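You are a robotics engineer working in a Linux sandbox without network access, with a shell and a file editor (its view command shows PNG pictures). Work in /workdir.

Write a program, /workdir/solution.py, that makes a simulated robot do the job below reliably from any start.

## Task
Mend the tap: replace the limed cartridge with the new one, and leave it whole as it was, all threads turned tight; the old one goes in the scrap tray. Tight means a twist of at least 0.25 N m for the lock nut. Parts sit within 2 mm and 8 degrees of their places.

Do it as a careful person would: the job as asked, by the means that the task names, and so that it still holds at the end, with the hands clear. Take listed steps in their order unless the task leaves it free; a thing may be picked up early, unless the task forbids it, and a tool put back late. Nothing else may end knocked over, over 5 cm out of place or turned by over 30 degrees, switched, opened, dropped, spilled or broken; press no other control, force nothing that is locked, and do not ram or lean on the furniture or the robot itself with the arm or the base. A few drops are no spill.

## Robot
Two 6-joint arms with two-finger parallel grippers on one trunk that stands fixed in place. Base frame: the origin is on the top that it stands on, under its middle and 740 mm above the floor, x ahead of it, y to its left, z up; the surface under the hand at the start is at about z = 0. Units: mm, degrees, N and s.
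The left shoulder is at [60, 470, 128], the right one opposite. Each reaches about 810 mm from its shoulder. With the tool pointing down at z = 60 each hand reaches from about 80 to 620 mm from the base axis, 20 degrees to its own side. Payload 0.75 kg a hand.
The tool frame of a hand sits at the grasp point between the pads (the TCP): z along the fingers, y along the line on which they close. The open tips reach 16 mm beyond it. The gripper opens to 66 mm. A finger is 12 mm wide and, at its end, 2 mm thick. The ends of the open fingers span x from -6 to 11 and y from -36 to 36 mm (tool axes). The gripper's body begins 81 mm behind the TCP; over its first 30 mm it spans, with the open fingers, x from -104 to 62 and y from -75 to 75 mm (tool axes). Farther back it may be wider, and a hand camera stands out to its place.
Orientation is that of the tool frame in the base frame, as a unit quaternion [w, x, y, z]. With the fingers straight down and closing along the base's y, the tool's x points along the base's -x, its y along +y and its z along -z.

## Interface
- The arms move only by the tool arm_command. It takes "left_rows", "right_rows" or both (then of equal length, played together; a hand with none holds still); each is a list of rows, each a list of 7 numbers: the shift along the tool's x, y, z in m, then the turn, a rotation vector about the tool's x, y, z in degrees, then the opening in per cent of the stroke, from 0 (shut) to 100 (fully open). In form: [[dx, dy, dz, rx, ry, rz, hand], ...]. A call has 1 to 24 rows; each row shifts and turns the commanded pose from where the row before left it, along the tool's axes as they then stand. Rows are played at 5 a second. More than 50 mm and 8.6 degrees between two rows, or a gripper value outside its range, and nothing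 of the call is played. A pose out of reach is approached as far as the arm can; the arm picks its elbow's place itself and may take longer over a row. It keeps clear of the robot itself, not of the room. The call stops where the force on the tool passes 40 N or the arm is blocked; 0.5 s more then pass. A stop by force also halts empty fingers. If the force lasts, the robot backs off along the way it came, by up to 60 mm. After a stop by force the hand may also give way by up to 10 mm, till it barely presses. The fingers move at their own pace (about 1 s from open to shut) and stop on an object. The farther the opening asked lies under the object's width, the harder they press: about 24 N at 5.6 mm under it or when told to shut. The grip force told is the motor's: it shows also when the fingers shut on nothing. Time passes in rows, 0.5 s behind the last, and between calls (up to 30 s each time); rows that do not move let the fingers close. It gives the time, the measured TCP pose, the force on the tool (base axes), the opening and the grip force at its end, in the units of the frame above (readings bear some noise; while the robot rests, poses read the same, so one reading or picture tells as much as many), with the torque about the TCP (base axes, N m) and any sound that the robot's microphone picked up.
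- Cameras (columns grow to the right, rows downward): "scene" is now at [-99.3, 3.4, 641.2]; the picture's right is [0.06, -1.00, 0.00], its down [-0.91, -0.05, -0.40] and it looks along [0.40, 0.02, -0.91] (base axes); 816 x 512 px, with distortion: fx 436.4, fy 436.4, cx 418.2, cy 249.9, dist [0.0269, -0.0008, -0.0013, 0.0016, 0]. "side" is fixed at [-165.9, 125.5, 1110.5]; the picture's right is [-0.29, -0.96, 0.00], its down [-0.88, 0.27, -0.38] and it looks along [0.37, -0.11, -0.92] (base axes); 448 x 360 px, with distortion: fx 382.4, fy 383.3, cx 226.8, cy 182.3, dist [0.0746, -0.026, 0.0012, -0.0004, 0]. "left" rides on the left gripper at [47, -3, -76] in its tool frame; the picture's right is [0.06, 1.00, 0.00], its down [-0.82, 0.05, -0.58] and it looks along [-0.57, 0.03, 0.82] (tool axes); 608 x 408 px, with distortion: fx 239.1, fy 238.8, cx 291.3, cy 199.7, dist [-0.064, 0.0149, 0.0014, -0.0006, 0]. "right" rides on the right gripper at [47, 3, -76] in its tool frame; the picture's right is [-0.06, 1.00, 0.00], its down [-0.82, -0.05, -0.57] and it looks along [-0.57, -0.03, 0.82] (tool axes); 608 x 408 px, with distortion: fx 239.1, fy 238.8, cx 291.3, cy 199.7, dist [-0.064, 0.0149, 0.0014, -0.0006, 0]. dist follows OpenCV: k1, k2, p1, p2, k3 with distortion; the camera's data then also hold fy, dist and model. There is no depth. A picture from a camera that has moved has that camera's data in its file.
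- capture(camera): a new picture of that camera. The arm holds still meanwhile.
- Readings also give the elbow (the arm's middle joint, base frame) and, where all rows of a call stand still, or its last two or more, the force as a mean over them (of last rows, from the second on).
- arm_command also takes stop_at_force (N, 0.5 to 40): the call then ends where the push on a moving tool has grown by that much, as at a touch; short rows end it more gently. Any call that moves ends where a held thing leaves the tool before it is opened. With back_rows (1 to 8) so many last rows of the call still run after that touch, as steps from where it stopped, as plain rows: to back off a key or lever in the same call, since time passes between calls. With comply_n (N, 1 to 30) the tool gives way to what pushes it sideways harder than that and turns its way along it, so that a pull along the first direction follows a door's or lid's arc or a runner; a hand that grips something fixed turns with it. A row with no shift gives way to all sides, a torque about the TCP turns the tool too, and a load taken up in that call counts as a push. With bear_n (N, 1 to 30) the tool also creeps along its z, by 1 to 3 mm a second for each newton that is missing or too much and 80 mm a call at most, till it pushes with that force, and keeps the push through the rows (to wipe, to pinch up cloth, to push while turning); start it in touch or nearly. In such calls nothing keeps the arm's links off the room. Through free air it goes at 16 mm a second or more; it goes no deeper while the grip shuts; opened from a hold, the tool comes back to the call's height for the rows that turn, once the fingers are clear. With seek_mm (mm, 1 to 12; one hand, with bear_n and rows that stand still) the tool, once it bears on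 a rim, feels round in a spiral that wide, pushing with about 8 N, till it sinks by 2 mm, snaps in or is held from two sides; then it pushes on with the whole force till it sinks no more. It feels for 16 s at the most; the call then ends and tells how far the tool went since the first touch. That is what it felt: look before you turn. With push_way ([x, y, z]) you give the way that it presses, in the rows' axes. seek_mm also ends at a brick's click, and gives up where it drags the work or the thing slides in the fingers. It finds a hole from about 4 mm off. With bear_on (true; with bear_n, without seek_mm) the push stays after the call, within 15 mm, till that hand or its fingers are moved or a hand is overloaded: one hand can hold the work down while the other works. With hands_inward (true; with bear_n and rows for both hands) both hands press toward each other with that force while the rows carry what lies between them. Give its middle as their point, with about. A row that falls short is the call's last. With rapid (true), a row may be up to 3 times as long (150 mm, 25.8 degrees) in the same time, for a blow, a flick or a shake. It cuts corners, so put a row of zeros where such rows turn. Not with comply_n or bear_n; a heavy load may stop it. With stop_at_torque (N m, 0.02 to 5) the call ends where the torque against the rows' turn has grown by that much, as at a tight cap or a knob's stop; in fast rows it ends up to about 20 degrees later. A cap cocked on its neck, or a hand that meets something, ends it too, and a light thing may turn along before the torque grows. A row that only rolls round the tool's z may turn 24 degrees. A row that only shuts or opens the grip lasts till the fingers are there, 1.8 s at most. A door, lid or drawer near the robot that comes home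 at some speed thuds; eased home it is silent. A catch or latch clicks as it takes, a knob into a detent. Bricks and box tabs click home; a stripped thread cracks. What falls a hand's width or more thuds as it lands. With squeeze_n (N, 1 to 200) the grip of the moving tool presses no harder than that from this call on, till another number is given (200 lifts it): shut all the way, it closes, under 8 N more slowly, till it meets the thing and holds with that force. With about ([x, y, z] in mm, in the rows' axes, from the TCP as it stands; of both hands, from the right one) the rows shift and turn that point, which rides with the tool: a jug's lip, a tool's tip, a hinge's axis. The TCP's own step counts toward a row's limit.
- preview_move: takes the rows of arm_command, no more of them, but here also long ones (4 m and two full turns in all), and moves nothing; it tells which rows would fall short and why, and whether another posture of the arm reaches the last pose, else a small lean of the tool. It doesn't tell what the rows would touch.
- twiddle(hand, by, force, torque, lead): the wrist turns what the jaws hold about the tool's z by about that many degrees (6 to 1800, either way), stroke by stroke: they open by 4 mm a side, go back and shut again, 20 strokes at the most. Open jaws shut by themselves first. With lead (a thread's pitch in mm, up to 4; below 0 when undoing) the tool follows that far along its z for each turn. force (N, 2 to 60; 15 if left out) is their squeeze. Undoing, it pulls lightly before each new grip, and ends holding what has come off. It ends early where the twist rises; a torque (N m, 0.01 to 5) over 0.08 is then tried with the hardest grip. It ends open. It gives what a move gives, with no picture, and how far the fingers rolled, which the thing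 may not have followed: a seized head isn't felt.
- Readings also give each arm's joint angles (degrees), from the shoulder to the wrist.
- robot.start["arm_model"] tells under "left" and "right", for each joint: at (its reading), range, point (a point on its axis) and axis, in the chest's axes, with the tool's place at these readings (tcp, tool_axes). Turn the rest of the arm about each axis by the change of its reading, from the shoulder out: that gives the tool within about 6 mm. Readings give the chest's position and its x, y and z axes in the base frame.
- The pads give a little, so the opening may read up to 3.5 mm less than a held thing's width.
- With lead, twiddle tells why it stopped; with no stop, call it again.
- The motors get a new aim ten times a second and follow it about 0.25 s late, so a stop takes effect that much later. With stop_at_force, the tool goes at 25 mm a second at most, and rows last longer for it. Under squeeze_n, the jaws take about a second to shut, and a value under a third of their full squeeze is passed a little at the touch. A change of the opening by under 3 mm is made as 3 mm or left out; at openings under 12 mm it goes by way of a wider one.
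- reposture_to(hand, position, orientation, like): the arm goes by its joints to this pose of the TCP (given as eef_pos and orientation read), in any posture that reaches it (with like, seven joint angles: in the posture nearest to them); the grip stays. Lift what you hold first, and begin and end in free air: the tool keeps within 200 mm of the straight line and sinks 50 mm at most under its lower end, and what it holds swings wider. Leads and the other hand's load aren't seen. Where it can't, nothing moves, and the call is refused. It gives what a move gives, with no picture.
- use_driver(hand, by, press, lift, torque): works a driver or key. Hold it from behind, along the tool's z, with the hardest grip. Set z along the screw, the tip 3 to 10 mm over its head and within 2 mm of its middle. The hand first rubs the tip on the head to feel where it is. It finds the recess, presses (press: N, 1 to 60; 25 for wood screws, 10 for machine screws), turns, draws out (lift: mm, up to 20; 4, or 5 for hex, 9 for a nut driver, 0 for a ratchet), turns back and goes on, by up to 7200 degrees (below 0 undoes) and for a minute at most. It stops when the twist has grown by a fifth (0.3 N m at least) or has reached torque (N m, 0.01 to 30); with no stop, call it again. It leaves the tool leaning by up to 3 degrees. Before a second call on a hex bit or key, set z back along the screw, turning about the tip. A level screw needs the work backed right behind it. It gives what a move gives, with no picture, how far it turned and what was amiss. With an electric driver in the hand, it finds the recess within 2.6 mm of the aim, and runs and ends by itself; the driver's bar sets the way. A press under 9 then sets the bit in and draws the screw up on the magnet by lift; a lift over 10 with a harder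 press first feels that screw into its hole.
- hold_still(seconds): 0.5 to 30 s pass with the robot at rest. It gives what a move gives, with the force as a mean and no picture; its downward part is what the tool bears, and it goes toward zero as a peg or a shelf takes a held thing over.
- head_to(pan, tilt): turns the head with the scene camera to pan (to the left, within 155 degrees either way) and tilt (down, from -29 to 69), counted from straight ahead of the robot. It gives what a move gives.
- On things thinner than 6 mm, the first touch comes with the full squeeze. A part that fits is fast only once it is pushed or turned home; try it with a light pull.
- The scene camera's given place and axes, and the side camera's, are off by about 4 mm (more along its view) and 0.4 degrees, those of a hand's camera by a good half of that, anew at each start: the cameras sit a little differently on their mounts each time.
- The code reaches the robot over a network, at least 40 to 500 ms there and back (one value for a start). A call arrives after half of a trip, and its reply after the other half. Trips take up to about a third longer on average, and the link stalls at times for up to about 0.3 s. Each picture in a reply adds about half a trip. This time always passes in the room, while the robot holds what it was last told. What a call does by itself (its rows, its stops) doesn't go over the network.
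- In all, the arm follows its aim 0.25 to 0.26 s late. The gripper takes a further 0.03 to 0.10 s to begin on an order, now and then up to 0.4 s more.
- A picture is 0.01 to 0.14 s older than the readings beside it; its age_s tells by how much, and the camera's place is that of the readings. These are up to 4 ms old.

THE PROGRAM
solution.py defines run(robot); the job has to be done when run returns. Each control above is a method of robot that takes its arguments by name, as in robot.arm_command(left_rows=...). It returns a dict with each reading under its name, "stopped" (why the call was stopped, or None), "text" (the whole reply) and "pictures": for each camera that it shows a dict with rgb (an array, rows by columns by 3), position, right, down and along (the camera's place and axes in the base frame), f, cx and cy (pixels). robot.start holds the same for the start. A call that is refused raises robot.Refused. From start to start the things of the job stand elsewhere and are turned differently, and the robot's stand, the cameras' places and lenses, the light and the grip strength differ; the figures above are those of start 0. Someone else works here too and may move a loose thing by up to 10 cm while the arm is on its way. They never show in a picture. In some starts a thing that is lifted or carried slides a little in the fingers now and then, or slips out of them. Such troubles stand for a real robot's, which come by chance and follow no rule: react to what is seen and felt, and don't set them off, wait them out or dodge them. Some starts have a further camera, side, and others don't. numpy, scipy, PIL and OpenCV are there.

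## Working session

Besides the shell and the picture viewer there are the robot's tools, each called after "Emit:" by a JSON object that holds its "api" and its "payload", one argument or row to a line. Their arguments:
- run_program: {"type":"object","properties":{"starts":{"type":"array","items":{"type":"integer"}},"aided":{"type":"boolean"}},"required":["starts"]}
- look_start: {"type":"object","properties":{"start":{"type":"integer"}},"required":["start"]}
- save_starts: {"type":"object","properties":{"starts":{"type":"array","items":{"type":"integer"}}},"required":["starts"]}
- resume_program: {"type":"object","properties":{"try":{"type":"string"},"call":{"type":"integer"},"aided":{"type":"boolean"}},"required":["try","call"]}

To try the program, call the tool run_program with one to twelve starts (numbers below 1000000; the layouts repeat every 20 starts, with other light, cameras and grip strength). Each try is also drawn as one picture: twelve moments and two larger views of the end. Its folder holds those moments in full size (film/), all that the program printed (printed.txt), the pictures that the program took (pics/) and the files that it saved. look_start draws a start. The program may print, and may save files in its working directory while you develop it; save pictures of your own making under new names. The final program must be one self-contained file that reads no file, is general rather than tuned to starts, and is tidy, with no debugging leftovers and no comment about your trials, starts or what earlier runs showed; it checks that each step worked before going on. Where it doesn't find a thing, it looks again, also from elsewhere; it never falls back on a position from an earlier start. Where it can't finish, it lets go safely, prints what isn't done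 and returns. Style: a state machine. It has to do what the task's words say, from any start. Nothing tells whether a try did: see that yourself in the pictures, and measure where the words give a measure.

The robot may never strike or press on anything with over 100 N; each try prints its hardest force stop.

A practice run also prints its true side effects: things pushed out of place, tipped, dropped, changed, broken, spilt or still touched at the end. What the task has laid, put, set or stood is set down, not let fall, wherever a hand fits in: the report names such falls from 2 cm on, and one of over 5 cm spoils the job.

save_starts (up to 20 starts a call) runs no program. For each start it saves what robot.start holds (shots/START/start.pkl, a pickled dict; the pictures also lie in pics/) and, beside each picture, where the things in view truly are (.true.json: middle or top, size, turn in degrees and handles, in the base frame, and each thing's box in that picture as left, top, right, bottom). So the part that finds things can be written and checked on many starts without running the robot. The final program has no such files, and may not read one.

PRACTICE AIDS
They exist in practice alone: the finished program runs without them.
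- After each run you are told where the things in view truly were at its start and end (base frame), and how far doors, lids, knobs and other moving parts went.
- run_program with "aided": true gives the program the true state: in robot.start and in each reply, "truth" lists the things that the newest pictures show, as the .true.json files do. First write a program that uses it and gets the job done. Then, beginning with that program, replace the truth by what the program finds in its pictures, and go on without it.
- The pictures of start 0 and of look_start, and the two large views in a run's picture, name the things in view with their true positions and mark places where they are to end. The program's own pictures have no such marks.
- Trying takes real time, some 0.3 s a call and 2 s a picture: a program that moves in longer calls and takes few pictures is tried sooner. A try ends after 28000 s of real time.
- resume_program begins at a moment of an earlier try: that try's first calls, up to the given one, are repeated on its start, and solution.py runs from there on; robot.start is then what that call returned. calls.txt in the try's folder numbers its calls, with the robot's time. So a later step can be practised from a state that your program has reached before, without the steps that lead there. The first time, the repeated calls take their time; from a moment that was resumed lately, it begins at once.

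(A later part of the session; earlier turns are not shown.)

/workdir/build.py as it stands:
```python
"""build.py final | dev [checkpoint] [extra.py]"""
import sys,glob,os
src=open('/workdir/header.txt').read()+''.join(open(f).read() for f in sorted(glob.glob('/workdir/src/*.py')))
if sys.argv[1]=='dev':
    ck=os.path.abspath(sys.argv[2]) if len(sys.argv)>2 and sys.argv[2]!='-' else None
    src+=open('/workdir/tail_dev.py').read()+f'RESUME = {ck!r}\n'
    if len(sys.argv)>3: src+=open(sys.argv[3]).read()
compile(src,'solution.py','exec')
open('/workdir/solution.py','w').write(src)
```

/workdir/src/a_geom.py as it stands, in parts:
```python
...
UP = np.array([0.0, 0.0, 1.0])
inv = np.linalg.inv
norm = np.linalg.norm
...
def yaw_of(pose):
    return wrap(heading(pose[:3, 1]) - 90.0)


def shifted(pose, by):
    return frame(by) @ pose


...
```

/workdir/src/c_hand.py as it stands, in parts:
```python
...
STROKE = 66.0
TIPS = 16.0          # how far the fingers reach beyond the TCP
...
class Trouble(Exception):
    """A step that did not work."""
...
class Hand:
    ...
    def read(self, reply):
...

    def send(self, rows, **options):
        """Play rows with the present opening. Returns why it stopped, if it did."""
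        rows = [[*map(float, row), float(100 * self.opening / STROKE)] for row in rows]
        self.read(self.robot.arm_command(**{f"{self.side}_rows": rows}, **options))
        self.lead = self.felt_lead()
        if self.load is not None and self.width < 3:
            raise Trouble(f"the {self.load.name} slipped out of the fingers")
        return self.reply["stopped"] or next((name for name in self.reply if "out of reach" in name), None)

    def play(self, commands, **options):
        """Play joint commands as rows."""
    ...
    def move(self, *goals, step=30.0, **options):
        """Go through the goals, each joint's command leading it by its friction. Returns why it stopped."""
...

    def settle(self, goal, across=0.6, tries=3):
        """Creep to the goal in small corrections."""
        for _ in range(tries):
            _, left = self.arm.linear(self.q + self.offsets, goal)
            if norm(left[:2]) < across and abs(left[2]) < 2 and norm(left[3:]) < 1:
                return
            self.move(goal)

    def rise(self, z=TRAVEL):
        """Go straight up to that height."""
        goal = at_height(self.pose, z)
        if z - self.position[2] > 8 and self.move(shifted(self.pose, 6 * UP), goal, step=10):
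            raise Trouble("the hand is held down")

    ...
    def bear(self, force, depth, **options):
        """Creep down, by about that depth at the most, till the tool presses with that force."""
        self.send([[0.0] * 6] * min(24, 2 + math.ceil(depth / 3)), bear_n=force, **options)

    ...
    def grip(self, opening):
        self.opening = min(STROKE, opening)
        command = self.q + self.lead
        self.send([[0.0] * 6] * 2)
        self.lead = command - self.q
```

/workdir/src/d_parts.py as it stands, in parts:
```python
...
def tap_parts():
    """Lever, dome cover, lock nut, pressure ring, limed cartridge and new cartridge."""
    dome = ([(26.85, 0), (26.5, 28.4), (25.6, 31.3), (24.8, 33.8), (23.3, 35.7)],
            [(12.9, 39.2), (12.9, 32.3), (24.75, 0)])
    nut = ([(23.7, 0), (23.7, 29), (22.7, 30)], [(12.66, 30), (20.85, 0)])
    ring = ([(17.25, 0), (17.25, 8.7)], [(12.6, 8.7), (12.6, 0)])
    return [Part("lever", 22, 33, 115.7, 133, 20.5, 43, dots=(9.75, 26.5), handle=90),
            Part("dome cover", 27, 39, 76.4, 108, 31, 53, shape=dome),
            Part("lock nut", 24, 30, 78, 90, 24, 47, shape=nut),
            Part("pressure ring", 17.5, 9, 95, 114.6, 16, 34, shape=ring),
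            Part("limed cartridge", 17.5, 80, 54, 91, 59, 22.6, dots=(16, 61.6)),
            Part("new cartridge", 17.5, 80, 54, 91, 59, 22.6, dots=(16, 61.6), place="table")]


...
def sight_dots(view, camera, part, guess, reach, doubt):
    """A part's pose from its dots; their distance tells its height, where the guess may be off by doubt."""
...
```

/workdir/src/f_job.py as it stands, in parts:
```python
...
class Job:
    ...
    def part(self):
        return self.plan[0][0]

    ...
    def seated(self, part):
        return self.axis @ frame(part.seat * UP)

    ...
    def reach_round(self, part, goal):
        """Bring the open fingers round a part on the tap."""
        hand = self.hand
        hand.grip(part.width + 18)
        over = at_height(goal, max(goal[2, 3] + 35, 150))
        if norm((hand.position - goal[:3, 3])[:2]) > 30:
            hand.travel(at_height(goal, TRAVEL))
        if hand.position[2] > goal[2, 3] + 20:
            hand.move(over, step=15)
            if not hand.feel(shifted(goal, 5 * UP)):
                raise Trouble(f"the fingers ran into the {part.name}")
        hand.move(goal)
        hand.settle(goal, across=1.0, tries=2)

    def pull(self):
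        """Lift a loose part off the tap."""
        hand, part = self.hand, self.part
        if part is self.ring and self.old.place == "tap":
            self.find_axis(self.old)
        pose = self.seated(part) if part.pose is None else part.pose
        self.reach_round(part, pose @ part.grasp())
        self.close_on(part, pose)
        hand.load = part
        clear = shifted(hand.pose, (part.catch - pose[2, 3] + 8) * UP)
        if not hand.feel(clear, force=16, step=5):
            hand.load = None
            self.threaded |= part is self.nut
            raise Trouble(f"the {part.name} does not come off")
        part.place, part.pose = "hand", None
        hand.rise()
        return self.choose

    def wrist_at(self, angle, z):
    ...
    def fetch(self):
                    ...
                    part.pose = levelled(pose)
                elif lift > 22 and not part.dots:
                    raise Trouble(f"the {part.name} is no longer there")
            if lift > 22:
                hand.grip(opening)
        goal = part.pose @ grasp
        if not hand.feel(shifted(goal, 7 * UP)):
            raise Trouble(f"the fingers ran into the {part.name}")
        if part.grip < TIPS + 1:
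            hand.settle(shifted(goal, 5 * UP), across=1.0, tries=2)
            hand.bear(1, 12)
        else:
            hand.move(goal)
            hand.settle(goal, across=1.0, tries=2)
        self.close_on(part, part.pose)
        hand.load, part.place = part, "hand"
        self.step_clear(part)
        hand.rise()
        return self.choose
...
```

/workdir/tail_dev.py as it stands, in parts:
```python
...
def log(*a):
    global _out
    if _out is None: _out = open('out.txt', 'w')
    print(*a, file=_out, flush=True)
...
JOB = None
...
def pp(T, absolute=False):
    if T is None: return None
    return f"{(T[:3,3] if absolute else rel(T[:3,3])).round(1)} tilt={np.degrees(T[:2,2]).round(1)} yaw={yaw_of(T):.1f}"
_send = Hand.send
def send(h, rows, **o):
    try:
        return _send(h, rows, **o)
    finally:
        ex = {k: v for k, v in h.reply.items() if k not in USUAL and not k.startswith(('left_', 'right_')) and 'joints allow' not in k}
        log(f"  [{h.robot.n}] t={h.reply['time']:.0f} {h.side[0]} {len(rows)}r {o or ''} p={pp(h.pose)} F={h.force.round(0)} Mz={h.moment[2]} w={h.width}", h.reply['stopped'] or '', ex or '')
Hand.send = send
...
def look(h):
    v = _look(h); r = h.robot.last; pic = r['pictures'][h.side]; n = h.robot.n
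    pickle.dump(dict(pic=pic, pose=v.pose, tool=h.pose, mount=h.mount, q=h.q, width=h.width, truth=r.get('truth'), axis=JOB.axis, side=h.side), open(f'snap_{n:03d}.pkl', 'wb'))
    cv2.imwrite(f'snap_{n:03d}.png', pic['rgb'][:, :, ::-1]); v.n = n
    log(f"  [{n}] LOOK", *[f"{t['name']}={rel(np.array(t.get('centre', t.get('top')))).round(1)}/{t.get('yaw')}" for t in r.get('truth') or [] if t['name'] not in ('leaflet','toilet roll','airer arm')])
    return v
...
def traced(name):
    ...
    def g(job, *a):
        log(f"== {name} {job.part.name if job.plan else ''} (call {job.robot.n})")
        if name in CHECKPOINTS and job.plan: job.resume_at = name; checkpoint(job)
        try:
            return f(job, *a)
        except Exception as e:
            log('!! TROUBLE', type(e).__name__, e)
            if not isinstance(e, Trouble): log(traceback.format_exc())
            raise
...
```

```bash
cd /workdir && cut -c1-230 runs/028_start12/out.txt | head -230
```

```text
== look_round lever (call 0)
      find_tray [ 169. -108.    0.] tilt=[0. 0.] yaw=84.0
      find_blue_cartridge [ 75.51 209.01   0.  ] 0.16008757054805756
== survey lever (call 0)
  [1] t=2 l 2r  p=[298.1 353.2 299.9] tilt=[-0.7  0.3] yaw=-0.1 F=[ 2. -1.  1.] Mz=0.06 w=65.9  
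  [2] t=4 l 10r  p=[234.7 121.3 196. ] tilt=[0.1 0.9] yaw=0.1 F=[-2.  5. -1.] Mz=-0.06 w=65.9  
  [3] LOOK cartridge=[ 82. 215.  40.]/89.0 dome cover=[238. 120.  95.]/-90.0 tap lever=[204. 120. 132.]/-90.0 scrap tray=[ 168. -110.    4.]/-97.0 scrap tray=[ 168. -110.   15.]/-97.0
      calibrate [235.5 119.    0. ] tilt=[0. 0.] yaw=0.3 off=[ 0.49 -0.01  0.14 -1.13  1.06 -0.62] res=0.103
  [4] t=6 l 8r  p=[201.6 152.1 188.6] tilt=[ 10.7 -10.4] yaw=-44.4 F=[ 2. -4.  1.] Mz=0.1 w=65.9  
  [5] LOOK cartridge=[ 82. 215.  40.]/89.0 dome cover=[238. 120.  95.]/-90.0 tap lever=[204. 120. 132.]/-90.0 scrap tray=[ 168. -110.    4.]/-97.0 scrap tray=[ 168. -110.   15.]/-97.0
      calibrate [234.7 125.4   0. ] tilt=[0. 0.] yaw=0.3 off=[ 0.81 -0.1   0.18 -2.    1.78 -0.08] res=0.159
  [6] t=10 l 11r  p=[234.6 125.6 188. ] tilt=[0.5 0.2] yaw=-89.7 F=[-2.  4. -2.] Mz=0.07 w=65.9  
  [7] LOOK cartridge=[ 82. 215.  40.]/89.0 dome cover=[238. 120.  95.]/-90.0 tap lever=[204. 120. 132.]/-90.0 scrap tray=[ 168. -110.    4.]/-97.0 scrap tray=[ 168. -110.   15.]/-97.0
      calibrate [234.9 127.2   0. ] tilt=[0. 0.] yaw=0.3 off=[ 0.78 -0.13  0.75 -1.93  1.31 -0.1 ] res=0.177
  [8] t=13 l 12r  p=[270.4 162.7 187.4] tilt=[-10.9 -10.6] yaw=-134.8 F=[ 3. -5.  1.] Mz=0.08 w=65.9  
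  [9] LOOK cartridge=[ 82. 215.  40.]/89.0 dome cover=[238. 120.  95.]/-90.0 tap lever=[204. 120. 132.]/-90.0 scrap tray=[ 168. -110.    4.]/-97.0 scrap tray=[ 168. -110.   15.]/-97.0
      calibrate [231.5 119.2   0. ] tilt=[0. 0.] yaw=0.6 off=[ 0.61  1.02 -0.56 -0.8   1.53 -0.2 ] res=0.204
  [10] t=16 l 9r  p=[210.8 120.2 212.2] tilt=[5.3 0. ] yaw=-179.1 F=[ 1.  0. -1.] Mz=0.07 w=65.9  
  [11] LOOK cartridge=[ 82. 215.  40.]/89.0 dome cover=[238. 120.  95.]/-90.0 tap lever=[204. 120. 132.]/-90.0 scrap tray=[ 168. -110.    4.]/-97.0 scrap tray=[ 168. -110.   15.]/-97.0
      calibrate [232.  119.8   0. ] tilt=[0. 0.] yaw=0.5 off=[ 0.36  0.65 -0.36 -0.72  1.49 -0.66] res=0.195
  [12] t=17 l 3r  p=[233.7 119.8 186.4] tilt=[ 0.1 -0.4] yaw=-179.9 F=[-0. -0.  2.] Mz=0.05 w=65.9  
  [13] LOOK cartridge=[ 82. 215.  40.]/89.0 dome cover=[238. 120.  95.]/-90.0 tap lever=[204. 120. 132.]/-90.0 scrap tray=[ 168. -110.    4.]/-97.0 scrap tray=[ 168. -110.   15.]/-97.0
      calibrate [232.9 120.1   0. ] tilt=[0. 0.] yaw=0.4 off=[ 0.18  0.38 -0.09 -0.69  1.27 -0.91] res=0.192
== pull lever (call 13)
  [14] t=19 l 2r  p=[  0.9   0.8 186.2] tilt=[ 0.  -0.7] yaw=-179.9 F=[-0.  0.  2.] Mz=0.09 w=61.0  
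  [15] t=20 l 2r  p=[ -1.6  -1.4 171.2] tilt=[ 0.1 -0. ] yaw=-179.8 F=[0. 0. 2.] Mz=-0.06 w=61.0  
  [16] t=22 l 4r {'stop_at_force': 12.0} p=[ -2.6   0.6 140.3] tilt=[-0.2  0.1] yaw=-179.7 F=[-0. -0.  2.] Mz=-0.03 w=61.0  
  [17] t=23 l 1r  p=[ -1.9  -0.2 136.5] tilt=[ 0.  -0.1] yaw=-179.7 F=[-0. -2.  2.] Mz=-0.07 w=61.0  
  [18] t=24 l 2r  p=[ -2.4   0.  133.7] tilt=[-0.4  0.4] yaw=-179.4 F=[-1.  0.  0.] Mz=-0.06 w=42.9  
  [19] t=26 l 6r {'stop_at_force': 16} p=[ -1.8  -0.2 155.3] tilt=[-0.5  1. ] yaw=-179.3 F=[-0. -0. -4.] Mz=-0.06 w=42.9  
  [20] t=28 l 4r  p=[ -1.6  -0.3 183. ] tilt=[-0.5  1. ] yaw=-179.3 F=[ 0. -0. -4.] Mz=-0.09 w=42.9  
== park lever (call 20)
  [21] LOOK cartridge=[-150.9   94.9   40. ]/89.0 dome cover=[ 5.1 -0.1 95. ]/-90.0 tap lever=[-27.9  -0.1 181. ]/-90.0 limed cartridge=[ 5.1 -0.1 93. ]/-90.0 scrap tray=[ -64.9 -230.1    4. ]/-97.0 scrap tray=[ -64.9 -230.1   15.
      sight_dots lever: [ 2.9 -0.3 16.9] tilt=[0. 0.] yaw=-179.1
  [22] t=30 l 6r  p=[ 35.7 144.6 182.3] tilt=[ 0.1 -0.4] yaw=-178.4 F=[ 2. -4. -0.] Mz=0.04 w=42.9  
  [23] t=37 l 11r {'stop_at_force': 12.0} p=[ 36.1 142.1  31.4] tilt=[-0.  -0.3] yaw=-178.9 F=[ 1. -0.  2.] Mz=0.04 w=42.9  
  [24] t=39 l 10r {'bear_n': 2} p=[ 36.2 141.7  23.2] tilt=[-0.  -0.4] yaw=-178.9 F=[ 0. -0.  2.] Mz=0.01 w=42.9  
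  [25] t=40 l 2r  p=[ 36.5 141.5  22.8] tilt=[ 0.2 -0.3] yaw=-179.3 F=[1. 0. 2.] Mz=-0.06 w=61.0  
  [26] t=44 l 17r  p=[ 36.2 141.4 180.3] tilt=[ 0.2 -0.3] yaw=-179.2 F=[ 0.  0. -3.] Mz=0.02 w=61.0  
== pull dome cover (call 26)
  [27] t=46 l 2r  p=[ 36.6 141.2 181.9] tilt=[ 0.3 -0.3] yaw=-179.2 F=[-1.  1. -2.] Mz=0.12 w=65.9  
  [28] t=48 l 6r  p=[ -3.3  -1.2 181.4] tilt=[0.3 0.7] yaw=179.9 F=[-2.  6. -1.] Mz=-0.07 w=65.9  
  [29] t=49 l 3r  p=[ -3.2  -1.1 150. ] tilt=[-0.2  0.2] yaw=-179.7 F=[-1. -1.  3.] Mz=-0.02 w=65.9  
  [30] t=51 l 5r {'stop_at_force': 12.0} p=[  0.2   0.1 111.4] tilt=[-0.2  0.1] yaw=-179.6 F=[-2. -0.  3.] Mz=0.04 w=65.9  
  [31] t=52 l 1r  p=[ -0.5   0.4 107. ] tilt=[ 0.  -0.1] yaw=-179.2 F=[ 1. -0.  2.] Mz=-0.01 w=65.9  
  [32] t=52 l 1r  p=[ -0.9   0.6 106.8] tilt=[-0.1 -0. ] yaw=-179.5 F=[-2.  5. -1.] Mz=0.08 w=65.9  
  [33] t=54 l 2r  p=[ -2.4  -0.3 106.9] tilt=[0.  0.1] yaw=-179.9 F=[-2.  5. -1.] Mz=0.04 w=53.0  
  [34] t=56 l 8r {'stop_at_force': 16} p=[ -2.8   0.2 143.3] tilt=[-0.1  0.2] yaw=-179.9 F=[ 0.  0. -3.] Mz=0.04 w=53.0  
  [35] t=58 l 5r  p=[ -2.9   0.3 183.1] tilt=[-0.   0.2] yaw=-179.9 F=[ 2. -1. -4.] Mz=-0.01 w=53.0  
== park dome cover (call 35)
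  [36] LOOK cartridge=[-150.9   94.9   40. ]/89.0 dome cover=[  3.1   0.9 171. ]/-90.0 tap lever=[ 11.1 141.9  17. ]/-90.0 lock nut=[ 5.1 -0.1 93. ]/-90.0 scrap tray=[ -64.9 -230.1    4. ]/-97.0 scrap tray=[ -64.9 -230.1   15. ]/-
      sight_round dome cover: [ 2.  -0.1 30.4] tilt=[ 0.5 -0.1] yaw=180.0 (0.67, 0.79, True)
  [37] t=61 l 9r  p=[120.2 202.3 180.5] tilt=[ 0. -0.] yaw=-179.9 F=[-2.  1. -0.] Mz=0.05 w=53.0  
  [38] t=67 l 10r {'stop_at_force': 12.0} p=[120.8 203.5  40.6] tilt=[-0.   0.2] yaw=-179.2 F=[ 1. -0.  2.] Mz=0.05 w=53.0  
  [39] t=70 l 10r {'bear_n': 2} p=[121.6 203.2  31.9] tilt=[-0.   0.2] yaw=-179.2 F=[1. 0. 2.] Mz=0.0 w=53.0  
  [40] t=71 l 2r  p=[121.6 203.3  30.8] tilt=[-0.   0.2] yaw=-179.3 F=[ 1. -2.  1.] Mz=0.03 w=65.9  
  [41] t=75 l 16r  p=[120.9 204.6 180.9] tilt=[0.2 0.2] yaw=-179.3 F=[-1.  1. -3.] Mz=0.02 w=65.9  
== unscrew lock nut (call 41)
  [42] t=79 l 17r  p=[  1.6   0.9 155.3] tilt=[0.6 0.8] yaw=-179.2 F=[-2.  5. -2.] Mz=-0.08 w=65.9  
  [43] LOOK cartridge=[-150.9   94.9   40. ]/89.0 dome cover=[128.1 202.9  19. ]/-90.0 tap lever=[ 11.1 141.9  17. ]/-90.0 lock nut=[ 5.1 -0.1 93. ]/-90.0 limed cartridge=[ 5.1 -0.1 93. ]/-90.0 scrap tray=[ -64.9 -230.1    4. ]/-9
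      sight_dots limed cartridge: [ 0.5 -0.2 53.4] tilt=[0. 0.] yaw=0.2
  [44] t=80 l 2r  p=[  1.1   0.8 155.4] tilt=[0.6 0.7] yaw=-179.3 F=[-3.  5. -2.] Mz=-0.08 w=65.9  
  [45] t=82 l 6r  p=[  0.4  -0.7 151.4] tilt=[-0.   0.1] yaw=146.0 F=[-1. -0.  2.] Mz=0.04 w=65.9  
  [46] t=84 l 6r {'stop_at_force': 12.0} p=[  0.1   1.  105.4] tilt=[-0.3  0.1] yaw=145.2 F=[-0. -1.  1.] Mz=0.05 w=65.9  
  [47] t=85 l 1r  p=[  0.9  -0.1 101. ] tilt=[-0.1 -0.1] yaw=145.2 F=[1. 0. 2.] Mz=-0.08 w=65.9  
  [48] t=86 l 2r  p=[  0.1  -0.2 100. ] tilt=[0.1 0.2] yaw=145.2 F=[1. 1. 3.] Mz=0.03 w=46.5  
  [49] t=89 l 10r  p=[  0.1  -0.2 100. ] tilt=[0.1 0.2] yaw=-175.3 F=[0. 1. 4.] Mz=-0.1 w=46.5  
  [50] t=93 l 17r  p=[  0.3  -0.1 100.5] tilt=[0.1 0.2] yaw=84.5 F=[0. 2. 4.] Mz=-0.15 w=46.5  
  [51] t=94 l 2r  p=[-0.4 -0.2 99.5] tilt=[-0.1  0.3] yaw=85.1 F=[0. 1. 1.] Mz=-0.08 w=65.5  
  [52] t=97 l 14r  p=[-0.2 -0.2 97.3] tilt=[-0.   0.3] yaw=146.4 F=[ 1. -2.  1.] Mz=0.07 w=65.5  
  [53] t=98 l 2r  p=[-0.3 -0.  97.1] tilt=[-0.   0.4] yaw=146.1 F=[ 1. -2.  1.] Mz=0.11 w=65.5  
  [54] t=99 l 1r  p=[-1.3  0.2 99.7] tilt=[-0.3  0.4] yaw=145.2 F=[ 1. -0. -4.] Mz=0.09 w=65.5  
  [55] t=100 l 1r  p=[ -0.3  -0.1 103.4] tilt=[-0.2  0.3] yaw=145.2 F=[-1.  0. -4.] Mz=-0.05 w=65.5  
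  [56] t=101 l 2r  p=[  1.5  -0.6 105.5] tilt=[ 0.1 -0.2] yaw=145.6 F=[ 1. -0. -3.] Mz=-0.06 w=46.9  
  [57] t=106 l 19r  p=[  0.3  -1.8 106.5] tilt=[-0.  -0.5] yaw=85.0 F=[-0. -3. -1.] Mz=-0.12 w=46.7  
  [58] t=107 l 2r  p=[  0.4  -1.  106.7] tilt=[-0.1 -0.2] yaw=85.5 F=[-1. -0. -2.] Mz=0.03 w=64.8  
  [59] t=110 l 14r  p=[  2.1  -1.2 107.7] tilt=[ 0.3 -0.3] yaw=146.9 F=[ 0. -2. -2.] Mz=0.07 w=64.8  
  [60] t=111 l 2r  p=[  2.2  -1.2 107.8] tilt=[ 0.3 -0.3] yaw=146.5 F=[ 0. -0. -2.] Mz=0.1 w=64.8  
  [61] t=112 l 1r  p=[ -0.    0.6 101.4] tilt=[-0.3  0.2] yaw=144.8 F=[ 0. -1.  2.] Mz=0.02 w=64.8  
  [62] t=113 l 1r  p=[ -0.2   1.  101.3] tilt=[-0.3  0.4] yaw=145.4 F=[ 2. -0. -3.] Mz=-0.05 w=64.8  
  [63] t=114 l 1r  p=[  0.1  -0.3 104. ] tilt=[-0.2  0.3] yaw=145.4 F=[ 1.  0. -3.] Mz=-0.06 w=64.8  
  [64] t=115 l 2r  p=[  0.2  -0.2 104.5] tilt=[0.1 0.3] yaw=145.4 F=[ 2. -1. -1.] Mz=-0.1 w=47.1  
  [65] t=120 l 19r  p=[  0.4  -0.1 105.5] tilt=[0.1 0.3] yaw=84.7 F=[ 2. -2. -1.] Mz=-0.1 w=47.1  
  [66] t=121 l 2r  p=[  0.7  -1.7 105.7] tilt=[ 0.5 -0.1] yaw=85.3 F=[ 2. -3. -2.] Mz=-0.07 w=65.2  
  [67] t=124 l 14r  p=[  0.   -2.1 106.4] tilt=[ 0.3 -0.2] yaw=145.8 F=[ 1. -3. -0.] Mz=0.05 w=65.2  
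  [68] t=125 l 2r  p=[  0.4  -2.  106.5] tilt=[ 0.4 -0.2] yaw=145.8 F=[ 1. -2. -2.] Mz=0.06 w=65.2  
  [69] t=126 l 1r  p=[ -1.2  -1.3 105.1] tilt=[ 0.1 -0.2] yaw=144.9 F=[ 2. -5. -0.] Mz=0.04 w=65.2  
  [70] t=127 l 1r  p=[ -1.1   0.  105. ] tilt=[0.1 0.1] yaw=145.1 F=[-2.  2.  0.] Mz=-0.06 w=65.2  
  [71] t=128 l 1r  p=[  0.4   0.2 105.2] tilt=[-0.1 -0.1] yaw=145.7 F=[-3.  3.  0.] Mz=-0.03 w=65.2  
  [72] t=129 l 2r  p=[  0.8  -0.5 106.2] tilt=[-0.1 -0. ] yaw=145.9 F=[-2.  3.  2.] Mz=-0.08 w=46.5  
  [73] t=134 l 19r  p=[  0.7  -0.6 106.7] tilt=[-0.2 -0. ] yaw=85.1 F=[-3.  1.  2.] Mz=-0.06 w=46.5  
  [74] t=135 l 2r  p=[  1.7  -1.  106.8] tilt=[ 0.1 -0.1] yaw=85.8 F=[-2.  3. -1.] Mz=-0.07 w=64.4  
  [75] t=138 l 14r  p=[  2.4  -1.9 107. ] tilt=[ 0.1 -0.4] yaw=147.1 F=[-1.  2.  0.] Mz=0.06 w=64.4  
  [76] t=139 l 2r  p=[  2.4  -1.6 106.8] tilt=[ 0.1 -0.3] yaw=146.5 F=[-1.  2. -0.] Mz=0.08 w=64.4  
  [77] t=140 l 1r  p=[  0.8   0.6 104.7] tilt=[-0.2  0.1] yaw=145.0 F=[ 2. -5.  1.] Mz=0.05 w=64.4  
  [78] t=141 l 2r  p=[ -0.6   0.7 104.7] tilt=[-0.   0.1] yaw=144.3 F=[ 0. -2.  0.] Mz=0.05 w=46.9  
  [79] t=146 l 19r  p=[ -0.1   0.7 105.1] tilt=[0.1 0. ] yaw=83.4 F=[ 2. -5. -1.] Mz=-0.09 w=46.9  
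  [80] t=147 l 2r  p=[ -1.    1.8 105.1] tilt=[-0.1  0.4] yaw=84.0 F=[ 1. -2. -1.] Mz=-0.12 w=65.0  
== pull lock nut (call 80)
  [81] t=148 l 2r  p=[ -1.    1.7 105.3] tilt=[-0.1  0.3] yaw=84.0 F=[ 2. -1. -1.] Mz=-0.06 w=65.0  
  [82] t=153 l 24r  p=[ -3.6   1.2 105.2] tilt=[-0.2  0.4] yaw=-59.3 F=[ 0.  1. -2.] Mz=0.07 w=65.0  
  [83] t=158 l 20r  p=[ -3.4   0.6 105.8] tilt=[-0.1  0.2] yaw=-179.4 F=[-0. -1. -1.] Mz=0.07 w=65.0  
  [84] t=159 l 1r  p=[ -1.1   0.5 104.7] tilt=[-0.1  0.1] yaw=-179.4 F=[-2.  2.  0.] Mz=0.12 w=65.0  
  [85] t=160 l 2r  p=[ -0.9   0.1 104.6] tilt=[-0. -0.] yaw=-179.4 F=[-2.  3.  1.] Mz=0.05 w=46.5  
  [86] t=162 l 4r {'stop_at_force': 16} p=[ -1.6   1.9 115.2] tilt=[-0.4  0.7] yaw=-179.5 F=[-0. -0. -6.] Mz=0.04 w=46.5  
  [87] t=164 l 8r  p=[ -1.7   3.9 171.8] tilt=[-1.1  2.4] yaw=-179.5 F=[-0. -0. -4.] Mz=-0.03 w=46.5  
== park lock nut (call 87)
  [88] LOOK cartridge=[-151.4   95.1   40. ]/89.0 pressure ring=[  4.6   0.1 100. ]/-89.0 dome cover=[127.6 203.1  19. ]/-90.0 tap lever=[ 10.6 142.1  17. ]/-90.0 lock nut=[  3.6   4.1 164. ]/-35.0 limed cartridge=[ 4.6  0.1 93. ]
      sight_round lock nut: [ 0.8 -0.2 21.5] tilt=[ 0.7 -0.1] yaw=180.0 (0.76, 0.84, True)
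  [89] t=165 l 2r  p=[ -1.7   3.9 180.3] tilt=[-1.3  2.7] yaw=-179.5 F=[-1.  3. -4.] Mz=0.01 w=46.5  
  [90] t=167 l 7r  p=[121.8 107.8 180.7] tilt=[ 0.1 -0.3] yaw=-179.6 F=[-5.  3. -4.] Mz=0.08 w=46.5  
  [91] t=174 l 10r {'stop_at_force': 12.0} p=[122.3 106.3  33.3] tilt=[ 0.5 -0. ] yaw=-179.7 F=[ 1. -1.  1.] Mz=0.0 w=46.5  
  [92] t=177 l 10r {'bear_n': 2} p=[122.5 106.4  22.3] tilt=[ 0.4 -0. ] yaw=-179.7 F=[ 2. -0.  1.] Mz=0.05 w=46.5  
  [93] t=178 l 2r  p=[123.6 107.5  22.1] tilt=[0.8 0.3] yaw=-179.7 F=[1. 0. 1.] Mz=-0.06 w=64.4  
  [94] t=182 l 17r  p=[124.5 108.5 177.3] tilt=[0.7 0.9] yaw=-179.2 F=[ 1.  0. -3.] Mz=0.07 w=64.4  
== pull pressure ring (call 94)
  [95] t=185 l 13r  p=[ -1.1   0.2 158.6] tilt=[0.5 0.3] yaw=-179.8 F=[-2.  6. -2.] Mz=-0.08 w=64.4  
  [96] LOOK cartridge=[-151.4   95.1   40. ]/89.0 pressure ring=[  4.6   0.1 100. ]/-89.0 dome cover=[127.6 203.1  19. ]/-90.0 tap lever=[ 10.6 142.1  17. ]/-90.0 limed cartridge=[ 4.6  0.1 93. ]/-89.0 scrap tray=[ -65.4 -229.9   
      sight_dots limed cartridge: [ 0.  -0.1 53.5] tilt=[0. 0.] yaw=1.1
  [97] t=186 l 2r  p=[ -1.1   0.2 158.4] tilt=[0.5 0.4] yaw=-179.8 F=[-2.  5. -2.] Mz=-0.09 w=51.5  
  [98] t=187 l 1r  p=[ -2.1  -1.  151.3] tilt=[ 0.2 -0.1] yaw=-179.9 F=[-1. -0.  2.] Mz=0.08 w=51.5  
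  [99] t=189 l 5r {'stop_at_force': 12.0} p=[ -2.2   0.1 116.8] tilt=[-0.  -0.1] yaw=-179.6 F=[ 1. -2.  3.] Mz=0.01 w=51.5  
  [100] t=190 l 1r  p=[ -1.7   0.6 110.5] tilt=[-0.1 -0.2] yaw=-179.5 F=[-0. -1.  2.] Mz=0.05 w=51.5  
  [101] t=192 l 2r  p=[ -2.2   0.6 108.6] tilt=[-0.3  0. ] yaw=-179.5 F=[-0. -1.  3.] Mz=0.01 w=34.0  
  [102] t=194 l 6r {'stop_at_force': 16} p=[ -2.3   0.7 132.6] tilt=[-0.6  0.5] yaw=-179.5 F=[ 0. -2. -4.] Mz=0.04 w=34.0  
  [103] t=196 l 6r  p=[ -1.2   1.2 175.3] tilt=[-0.9  1.2] yaw=-179.4 F=[ 1. -1. -4.] Mz=-0.07 w=34.0  
== park pressure ring (call 103)
  [104] LOOK cartridge=[-151.4   95.2   40. ]/89.0 pressure ring=[  5.6   1.2 167. ]/-89.0 dome cover=[127.6 203.2  19. ]/-90.0 tap lever=[ 10.6 142.2  17. ]/-90.0 limed cartridge=[  5.6   1.2 160. ]/-90.0 scrap tray=[ -65.4 -229.
      sight_round pressure ring: [ 3.9 -0.6  8.8] tilt=[-0.6  0.2] yaw=180.0 (0.57, 0.51, True)
  [105] t=199 l 12r  p=[ 94.9 310.2 178.3] tilt=[-1.6 -0.5] yaw=-179.1 F=[-4. -1. -3.] Mz=0.14 w=34.0  
  [106] t=205 l 11r {'stop_at_force': 12.0} p=[ 94.3 312.5  54.6] tilt=[-1.4 -0.2] yaw=-179.9 F=[ 0. -1.  1.] Mz=0.05 w=34.0 stopped in row 10 (left hand): the force on the tool changed by as much as was asked; the commanded pose 
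  [107] t=207 l 3r {'stop_at_force': 12.0} p=[ 96.7 312.2  53.9] tilt=[-0.8 -0.3] yaw=-179.9 F=[ 1. -1.  2.] Mz=-0.02 w=34.0 stopped in row 2 (left hand): the force on the tool changed by as much as was asked; the commanded pose n
  [108] t=209 l 10r {'bear_n': 2} p=[ 97.1 312.1  53.9] tilt=[-0.7 -0.3] yaw=-179.9 F=[-0. -0.  4.] Mz=0.0 w=34.0  
  [109] t=210 l 2r  p=[ 97.1 312.1  53.9] tilt=[-0.7 -0.3] yaw=-179.9 F=[0. 0. 0.] Mz=-0.01 w=52.1  
  [110] t=214 l 14r  p=[ 97.7 312.7 185.5] tilt=[ 0.2 -0.3] yaw=-179.7 F=[-0.  1. -3.] Mz=-0.08 w=52.1  
== pull limed cartridge (call 110)
  [111] t=215 l 2r  p=[ 97.9 312.7 185.9] tilt=[ 0.3 -0.3] yaw=-179.7 F=[ 1.  1. -2.] Mz=-0.06 w=41.0  
  [112] t=218 l 12r  p=[ -1.5   1.3 177.8] tilt=[0.8 1.2] yaw=-179.9 F=[-2.  5. -2.] Mz=-0.02 w=41.0  
  [113] t=219 l 2r  p=[ -2.9  -2.  149.7] tilt=[0.2 0.2] yaw=-179.7 F=[-1.  0.  2.] Mz=0.01 w=41.0  
  [114] t=221 l 4r {'stop_at_force': 12.0} p=[ -1.4   0.7 117.6] tilt=[-0.3 -0.2] yaw=-179.3 F=[ 0. -0.  1.] Mz=0.04 w=41.0  
  [115] t=222 l 1r  p=[ -0.9   0.3 113.4] tilt=[-0.2 -0.3] yaw=-179.5 F=[ 0. -2.  2.] Mz=-0.04 w=41.0  
  [116] t=223 l 2r  p=[ -1.1   1.  111.9] tilt=[-0.   0.2] yaw=-179.5 F=[-0.  2. -0.] Mz=-0.08 w=0.0  
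!! TROUBLE Trouble the fingers missed the limed cartridge
== recover limed cartridge (call 116)
  [117] t=224 l 2r  p=[ -2.2   1.4 111.2] tilt=[-0.3  0.4] yaw=-179.4 F=[0. 2. 0.] Mz=-0.08 w=14.1  
  [118] t=227 l 8r  p=[ -1.4   1.3 178.9] tilt=[-0.5  1. ] yaw=-179.4 F=[ 1.  1. -3.] Mz=0.01 w=14.1  
== pull limed cartridge (call 118)
  [119] t=228 l 2r  p=[ -1.3   0.8 180.2] tilt=[-0.4  1. ] yaw=-179.5 F=[-0. -1. -3.] Mz=0.01 w=41.0  
  [120] t=229 l 3r  p=[ -1.3  -0.3 154.1] tilt=[ 0.2 -0.2] yaw=-179.6 F=[ 2. -0.  2.] Mz=0.01 w=41.0  
  [121] t=231 l 5r {'stop_at_force': 12.0} p=[ -2.2  -0.1 116.5] tilt=[ 0.1 -0.1] yaw=-179.6 F=[ 1. -0.  2.] Mz=0.03 w=41.0  
  [122] t=232 l 1r  p=[ -2.5  -0.3 112.6] tilt=[-0.1 -0.2] yaw=-179.9 F=[-0. -1.  2.] Mz=0.05 w=41.0  
  [123] t=233 l 1r  p=[ -1.9   0.3 112.3] tilt=[-0.3  0.3] yaw=-179.8 F=[-3.  5.  0.] Mz=0.01 w=41.0  
  [124] t=234 l 2r  p=[ -1.    0.1 112.5] tilt=[-0.   0.3] yaw=-179.8 F=[-1.  2.  0.] Mz=-0.09 w=0.0  
!! TROUBLE Trouble the fingers missed the limed cartridge
== recover limed cartridge (call 124)
  [125] t=236 l 2r  p=[ -1.1   0.1 112.6] tilt=[-0.   0.4] yaw=-179.8 F=[-3.  4. -1.] Mz=-0.09 w=14.1  
  [126] t=238 l 8r  p=[ -0.2   0.9 180.8] tilt=[-0.1  0.5] yaw=-179.5 F=[-0.  0. -4.] Mz=-0.04 w=14.1  
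== pull limed cartridge (call 126)
  [127] t=239 l 2r  p=[  0.3   0.8 181.8] tilt=[0.1 0.4] yaw=-179.4 F=[-1. -1. -2.] Mz=-0.06 w=41.0  
  [128] t=240 l 3r  p=[ -0.    0.2 152.7] tilt=[ 0.3 -0.2] yaw=-179.5 F=[ 0. -0.  2.] Mz=0.02 w=41.0  
  [129] t=242 l 5r {'stop_at_force': 12.0} p=[ -2.7   0.7 116.9] tilt=[-0.1  0.2] yaw=-179.6 F=[0. 3. 1.] Mz=0.05 w=41.0  
  [130] t=243 l 1r  p=[ -2.2   0.1 113.1] tilt=[0.  0.1] yaw=-179.6 F=[ 0. -1.  3.] Mz=0.07 w=41.0  
  [131] t=245 l 2r  p=[ -2.1   0.4 111.8] tilt=[0.  0.1] yaw=-179.6 F=[-0. -1.  2.] Mz=0.07 w=0.0  
!! TROUBLE Trouble the fingers missed the limed cartridge
== recover limed cartridge (call 131)
  [132] t=246 l 2r  p=[ -1.7   0.6 111.7] tilt=[0.1 0.1] yaw=-179.6 F=[-1. -1.  1.] Mz=0.06 w=14.1  
  [133] t=248 l 8r  p=[ -0.8   0.2 178.4] tilt=[-0.1  0.2] yaw=-179.6 F=[-0.  0. -3.] Mz=0.07 w=14.1  
== pull limed cartridge (call 133)
  [134] t=250 l 2r  p=[ -0.4  -0.1 179.4] tilt=[-0.   0.1] yaw=-179.6 F=[-0.  0. -3.] Mz=-0.01 w=41.0  
  [135] t=250 l 2r  p=[ -1.    0.7 153.4] tilt=[ 0.3 -0.4] yaw=-179.7 F=[ 0. -1.  2.] Mz=-0.03 w=41.0  
  [136] t=252 l 5r {'stop_at_force': 12.0} p=[ -2.   -0.3 117.5] tilt=[-0.1 -0.1] yaw=-179.3 F=[ 0. -1.  2.] Mz=-0.11 w=41.0  
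  [137] t=253 l 1r  p=[ -1.6  -0.2 112.9] tilt=[-0.2  0.2] yaw=-179.7 F=[-0. -1.  3.] Mz=0.11 w=41.0  
  [138] t=255 l 2r  p=[ -2.    0.4 111.3] tilt=[-0.1  0.2] yaw=-179.7 F=[-0. -2.  2.] Mz=0.03 w=0.0  
!! TROUBLE Trouble the fingers missed the limed cartridge
== recover limed cartridge (call 138)
  [139] t=256 l 2r  p=[ -1.9   0.6 111.1] tilt=[-0.1  0.3] yaw=-179.8 F=[ 0. -0.  2.] Mz=0.01 w=14.1  
  [140] t=258 l 8r  p=[ -2.2   1.5 179.6] tilt=[-0.3  0.8] yaw=-179.8 F=[ 0. -0. -3.] Mz=-0.02 w=14.1  
== pull limed cartridge (call 140)
  [141] t=259 l 2r  p=[ -1.7   0.3 182.2] tilt=[-0.   0.1] yaw=-179.8 F=[ 1. -2. -1.] Mz=0.06 w=41.0  
  [142] t=260 l 3r  p=[ -2.2  -0.5 152.1] tilt=[ 0.1 -0.3] yaw=-179.5 F=[ 1. -1.  2.] Mz=-0.09 w=41.0  
  [143] t=262 l 5r {'stop_at_force': 12.0} p=[ -1.6  -0.7 118.4] tilt=[-0. -0.] yaw=-179.6 F=[-0. -1.  2.] Mz=0.05 w=41.0  
  [144] t=263 l 1r  p=[ -0.9  -0.1 111.8] tilt=[ 0.  -0.1] yaw=-179.6 F=[-0. -2.  2.] Mz=0.07 w=41.0  
  [145] t=265 l 2r  p=[ -1.    0.3 110.7] tilt=[ 0.1 -0.1] yaw=-179.6 F=[-1. -1.  2.] Mz=0.08 w=0.0  
!! TROUBLE Trouble the fingers missed the limed cartridge
== recover limed cartridge (call 145)
  [146] t=266 l 2r  p=[ -0.8   0.5 110.5] tilt=[ 0.1 -0. ] yaw=-179.6 F=[ 0. -0.  1.] Mz=0.06 w=14.1  
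  [147] t=268 l 8r  p=[ -0.3   1.5 180.5] tilt=[0.1 0.2] yaw=-179.5 F=[-0. -1. -3.] Mz=0.02 w=14.1  
== pull limed cartridge (call 147)
  [148] t=270 l 2r  p=[ -0.    1.6 182. ] tilt=[0.3 0.1] yaw=-179.5 F=[-0. -2. -2.] Mz=-0.01 w=41.0  
  [149] t=271 l 3r  p=[ -1.   -0.8 152.2] tilt=[ 0.2 -0.2] yaw=-179.6 F=[1. 0. 2.] Mz=0.03 w=41.0  
  [150] t=273 l 5r {'stop_at_force': 12.0} p=[ -2.   -0.4 117.3] tilt=[ 0.2 -0.2] yaw=-179.8 F=[ 1. -0.  2.] Mz=0.02 w=41.0  
  [151] t=273 l 1r  p=[ -2.4   0.5 112.7] tilt=[-0.1  0.1] yaw=-179.6 F=[1. 0. 2.] Mz=-0.11 w=41.0  
  [152] t=274 l 1r  p=[ -0.4   0.5 112.1] tilt=[-0.1  0.2] yaw=-179.6 F=[-2.  3.  0.] Mz=0.03 w=41.0  
  [153] t=275 l 1r  p=[ -1.3   0.2 112.2] tilt=[0.  0.3] yaw=-179.5 F=[ 3. -4.  1.] Mz=-0.08 w=41.0  
  [154] t=277 l 2r  p=[ -2.3  -0.4 111.9] tilt=[-0.2 -0. ] yaw=-179.4 F=[ 3. -6. -0.] Mz=0.0 w=0.0  
!! TROUBLE Trouble the fingers missed the limed cartridge
== recover limed cartridge (call 154)
  [155] t=278 l 2r  p=[ -1.8   0.2 111.8] tilt=[-0.   0.2] yaw=-179.4 F=[ 2. -2. -0.] Mz=-0.06 w=14.1  
  [156] t=280 l 8r  p=[ -1.1  -0.8 180.5] tilt=[-0.   0.2] yaw=-179.3 F=[ 1. -1. -4.] Mz=-0.01 w=14.1  
== pull limed cartridge (call 156)
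  [157] t=282 l 2r  p=[ -1.8  -0.8 181.1] tilt=[-0.2  0.2] yaw=-179.4 F=[ 0. -0. -2.] Mz=0.07 w=41.0  
  [158] t=283 l 3r  p=[ -2.3   0.2 147.8] tilt=[-0.2  0.4] yaw=-179.5 F=[ 1. -1.  2.] Mz=0.04 w=41.0  
  [159] t=285 l 4r {'stop_at_force': 12.0} p=[ -2.    0.5 116.8] tilt=[-0.1  0.2] yaw=-179.5 F=[-1. -1.  2.] Mz=0.11 w=41.0  
  [160] t=286 l 1r  p=[ -1.2  -0.3 112.9] tilt=[-0.1  0.2] yaw=-179.5 F=[-0. -1.  1.] Mz=0.1 w=41.0  
  [161] t=287 l 2r  p=[ -1.4   0.4 111.5] tilt=[-0.1  0.2] yaw=179.9 F=[ 0. -2.  1.] Mz=0.05 w=0.0  
!! TROUBLE Trouble the fingers missed the limed cartridge
== give_up limed cartridge (call 161)
  [162] t=289 l 2r  p=[ -1.1   0.9 111. ] tilt=[0.  0.3] yaw=179.9 F=[-1. -0.  2.] Mz=0.05 w=65.5  
  [163] t=291 l 8r  p=[ -0.2   1.7 179.3] tilt=[-0.1  0.3] yaw=179.7 F=[-1. -0. -3.] Mz=0.07 w=65.5  
  [164] t=296 l 24r  p=[ 71.1 324.9 278.9] tilt=[-0.6 -1.3] yaw=-55.5 F=[-3.  0. -4.] Mz=-0.06 w=65.5  
  [165] t=297 l 3r  p=[ 77.  351.  286.6] tilt=[-0.5 -1.2] yaw=-45.1 F=[-4. -1. -4.] Mz=-0.07 w=65.5  
```

View /workdir/runs/028_start12/film.png

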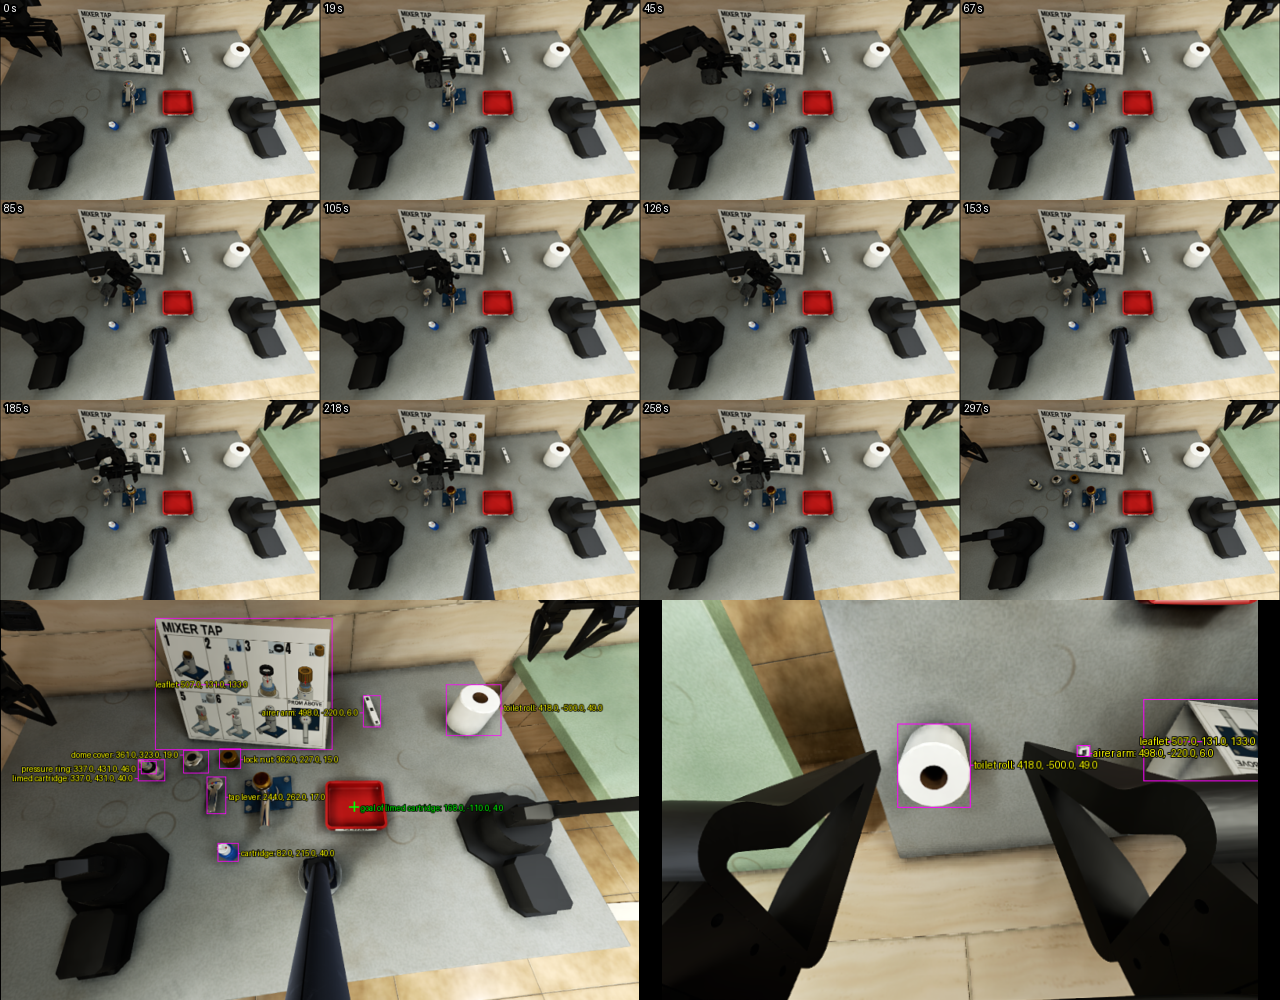

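```bash
cd /workdir && python3 - <<'EOF'
p='src/c_hand.py'; s=open(p).read()
s=s.replace('''    def send(self, rows, **options):
        """Play rows with the present opening. Returns why it stopped, if it did."""
        rows = [[*map(float, row), float(100 * self.opening / STROKE)] for row in rows]
''','''    def send(self, rows, opening=None, **options):
        """Play rows, and then move the fingers if an opening is given. Returns why it stopped, if it did."""
        rows = [[*map(float, row), float(100 * self.opening / STROKE)] for row in rows]
        if opening is not None:
            self.opening = float(min(STROKE, opening))
            rows += [[0.0] * 6 + [100 * self.opening / STROKE]] * 2
''')
s=s.replace('''        self.opening = min(STROKE, opening)
        command = self.q + self.lead
        self.send([[0.0] * 6] * 2)
        self.lead = command - self.q
''','''        """Take the command's lead back, so that the arm stays where it is, and move the fingers."""
        self.play([self.q], opening=opening)
''')
s=s.replace('''    def settle(self, goal, across=0.6, tries=3):''','''    def settle(self, goal, across=0.6, height=2.0, tries=3):''').replace("abs(left[2]) < 2 and","abs(left[2]) < height and")
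open(p,'w').write(s)
p='src/d_parts.py'; s=open(p).read()
s=s.replace('114.6, 16, 34','114.6, 19.5, 34')
open(p,'w').write(s)
p='src/f_job.py'; s=open(p).read()
s=s.replace('''        hand.move(goal)
        hand.settle(goal, across=1.0, tries=2)

    def pull''','''        hand.move(goal)
        hand.settle(goal, across=1.0, height=min(2.0, part.height / 8))

    def pull''')
s=s.replace('''        part.place, part.pose = "hand", None
        hand.rise()
        return self.choose
''','''        if part is self.ring and self.came_along(self.old, hand.pose @ part.held @ inv(pose)):
            hand.bear(3, 36)
            hand.load, part.grip = None, part.grip + 1.5
            raise Trouble("the cartridge came up with the ring")
        part.place, part.pose = "hand", None
        hand.rise()
        return self.choose

    def came_along(self, cartridge, lift):
        """Whether the cartridge's dots are seen where they would be if it had been lifted too."""
        view = self.hand.look()
        guess = lift @ self.seated(cartridge)
        pose = sight_dots(view, view.pose, cartridge, guess, 4, 4)
        return pose is not None and norm((pose - guess)[:3, 3]) < 6
''')
s=s.replace('''        if part.grip < TIPS + 1:
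            hand.settle(shifted(goal, 5 * UP), across=1.0, tries=2)
''','''        if part.height < TIPS:
            hand.settle(shifted(goal, 2 * UP), across=1.0, tries=2)
''')
open(p,'w').write(s)
s=open('tail_dev.py').read()
s=s.replace('''        log(f"  [{h.robot.n}] t={h.reply['time']:.0f} {h.side[0]} {len(rows)}r {o or ''} p={pp(h.pose)} F={h.force.round(0)} Mz={h.moment[2]} w={h.width}", h.reply['stopped'] or '', ex or '')''',
'''        oo = ' '.join(f"{k.replace('stop_at_','s')}={v:g}" for k, v in o.items())
        log(f" [{h.robot.n}] {h.side[0]}{len(rows)} {oo} {pp(h.pose)} F={h.force.round(0).astype(int)} Mz={h.moment[2]} w={h.width}", (h.reply['stopped'] or '').replace('stopped in ','STOP ')[:60], str(ex or '')[:200])''')
s=s.replace('''.round(1)} tilt={np.degrees(T[:2,2]).round(1)} yaw={yaw_of(T):.1f}"''','''.round(1)}{np.degrees(T[:2,2]).round(1)} y{yaw_of(T):.1f}".replace('  ',' ').replace('  ',' ').replace('[ ','[').replace(' ]',']')''')
s=s.replace('''for t in r.get('truth') or [] if t['name'] not in ('leaflet','toilet roll','airer arm')])''','''for t in r.get('truth') or [] if JOB.plan and t['name'].replace('tap ', '') == JOB.part.name.replace('new ', '')])''')
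s=s.replace('''(call {job.robot.n})")''','''(call {job.robot.n}, t={job.robot.last['time']:.0f})")''')
open('tail_dev.py','w').write(s)
EOF
python3 build.py dev runs/028_start12/ck_094.pkl
```

```text
(no output)
```

Emit:
{"api": "resume_program", "payload": {
  "try": "028_start12",
  "call": 94,
  "aided": true
}}

```text
start 12: the program ran to its end; ended at 458 s after 137 calls; force stops 0; side effects: none; picture: runs/029_start12/film.png
truly, at the start (base frame, mm): cartridge middle [82.0, 215.0, 40.0], turned 89.0 degrees; dome cover middle [238.0, 120.0, 95.0], turned -90.0 degrees; tap lever middle [204.0, 120.0, 132.0], turned -90.0 degrees; scrap tray top [168.0, -110.0, 4.0], turned -97.0 degrees; toilet roll middle [418.0, -500.0, 49.0], turned -11.0 degrees; leaflet middle [507.0, 131.0, 133.0], turned -102.0 degrees; airer arm middle [498.0, -220.0, 6.0], turned 6.0 degrees
truly, at the end (base frame, mm): cartridge middle [82.0, 215.0, 40.0], turned 89.0 degrees; pressure ring middle [351.0, 432.0, 5.0], turned -89.0 degrees; dome cover middle [361.0, 323.0, 19.0], turned -90.0 degrees; tap lever middle [244.0, 262.0, 17.0], turned -90.0 degrees; lock nut middle [362.0, 227.0, 15.0], turned -36.0 degrees; limed cartridge middle [161.0, 20.0, 40.0], turned 81.0 degrees; scrap tray top [168.0, -110.0, 4.0], turned -97.0 degrees; toilet roll middle [418.0, -500.0, 49.0], turned -11.0 degrees; airer arm middle [498.0, -220.0, 6.0], turned 6.0 degrees; leaflet middle [507.0, 131.0, 133.0], turned -102.0 degrees
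The pressure ring is on the table.
Trouble: the fingers missed the limed cartridge.
Trouble: the fingers missed the limed cartridge.
Trouble: the fingers missed the limed cartridge.
Trouble: the fingers missed the limed cartridge.
Trouble: the fingers missed the limed cartridge.
Trouble: the fingers missed the limed cartridge.
Trouble: the fingers missed the limed cartridge.
Not done: limed cartridge to the tray, new cartridge to the tap, pressure ring to the tap, lock nut to the tap, dome cover to the tap, lever to the tap.
```

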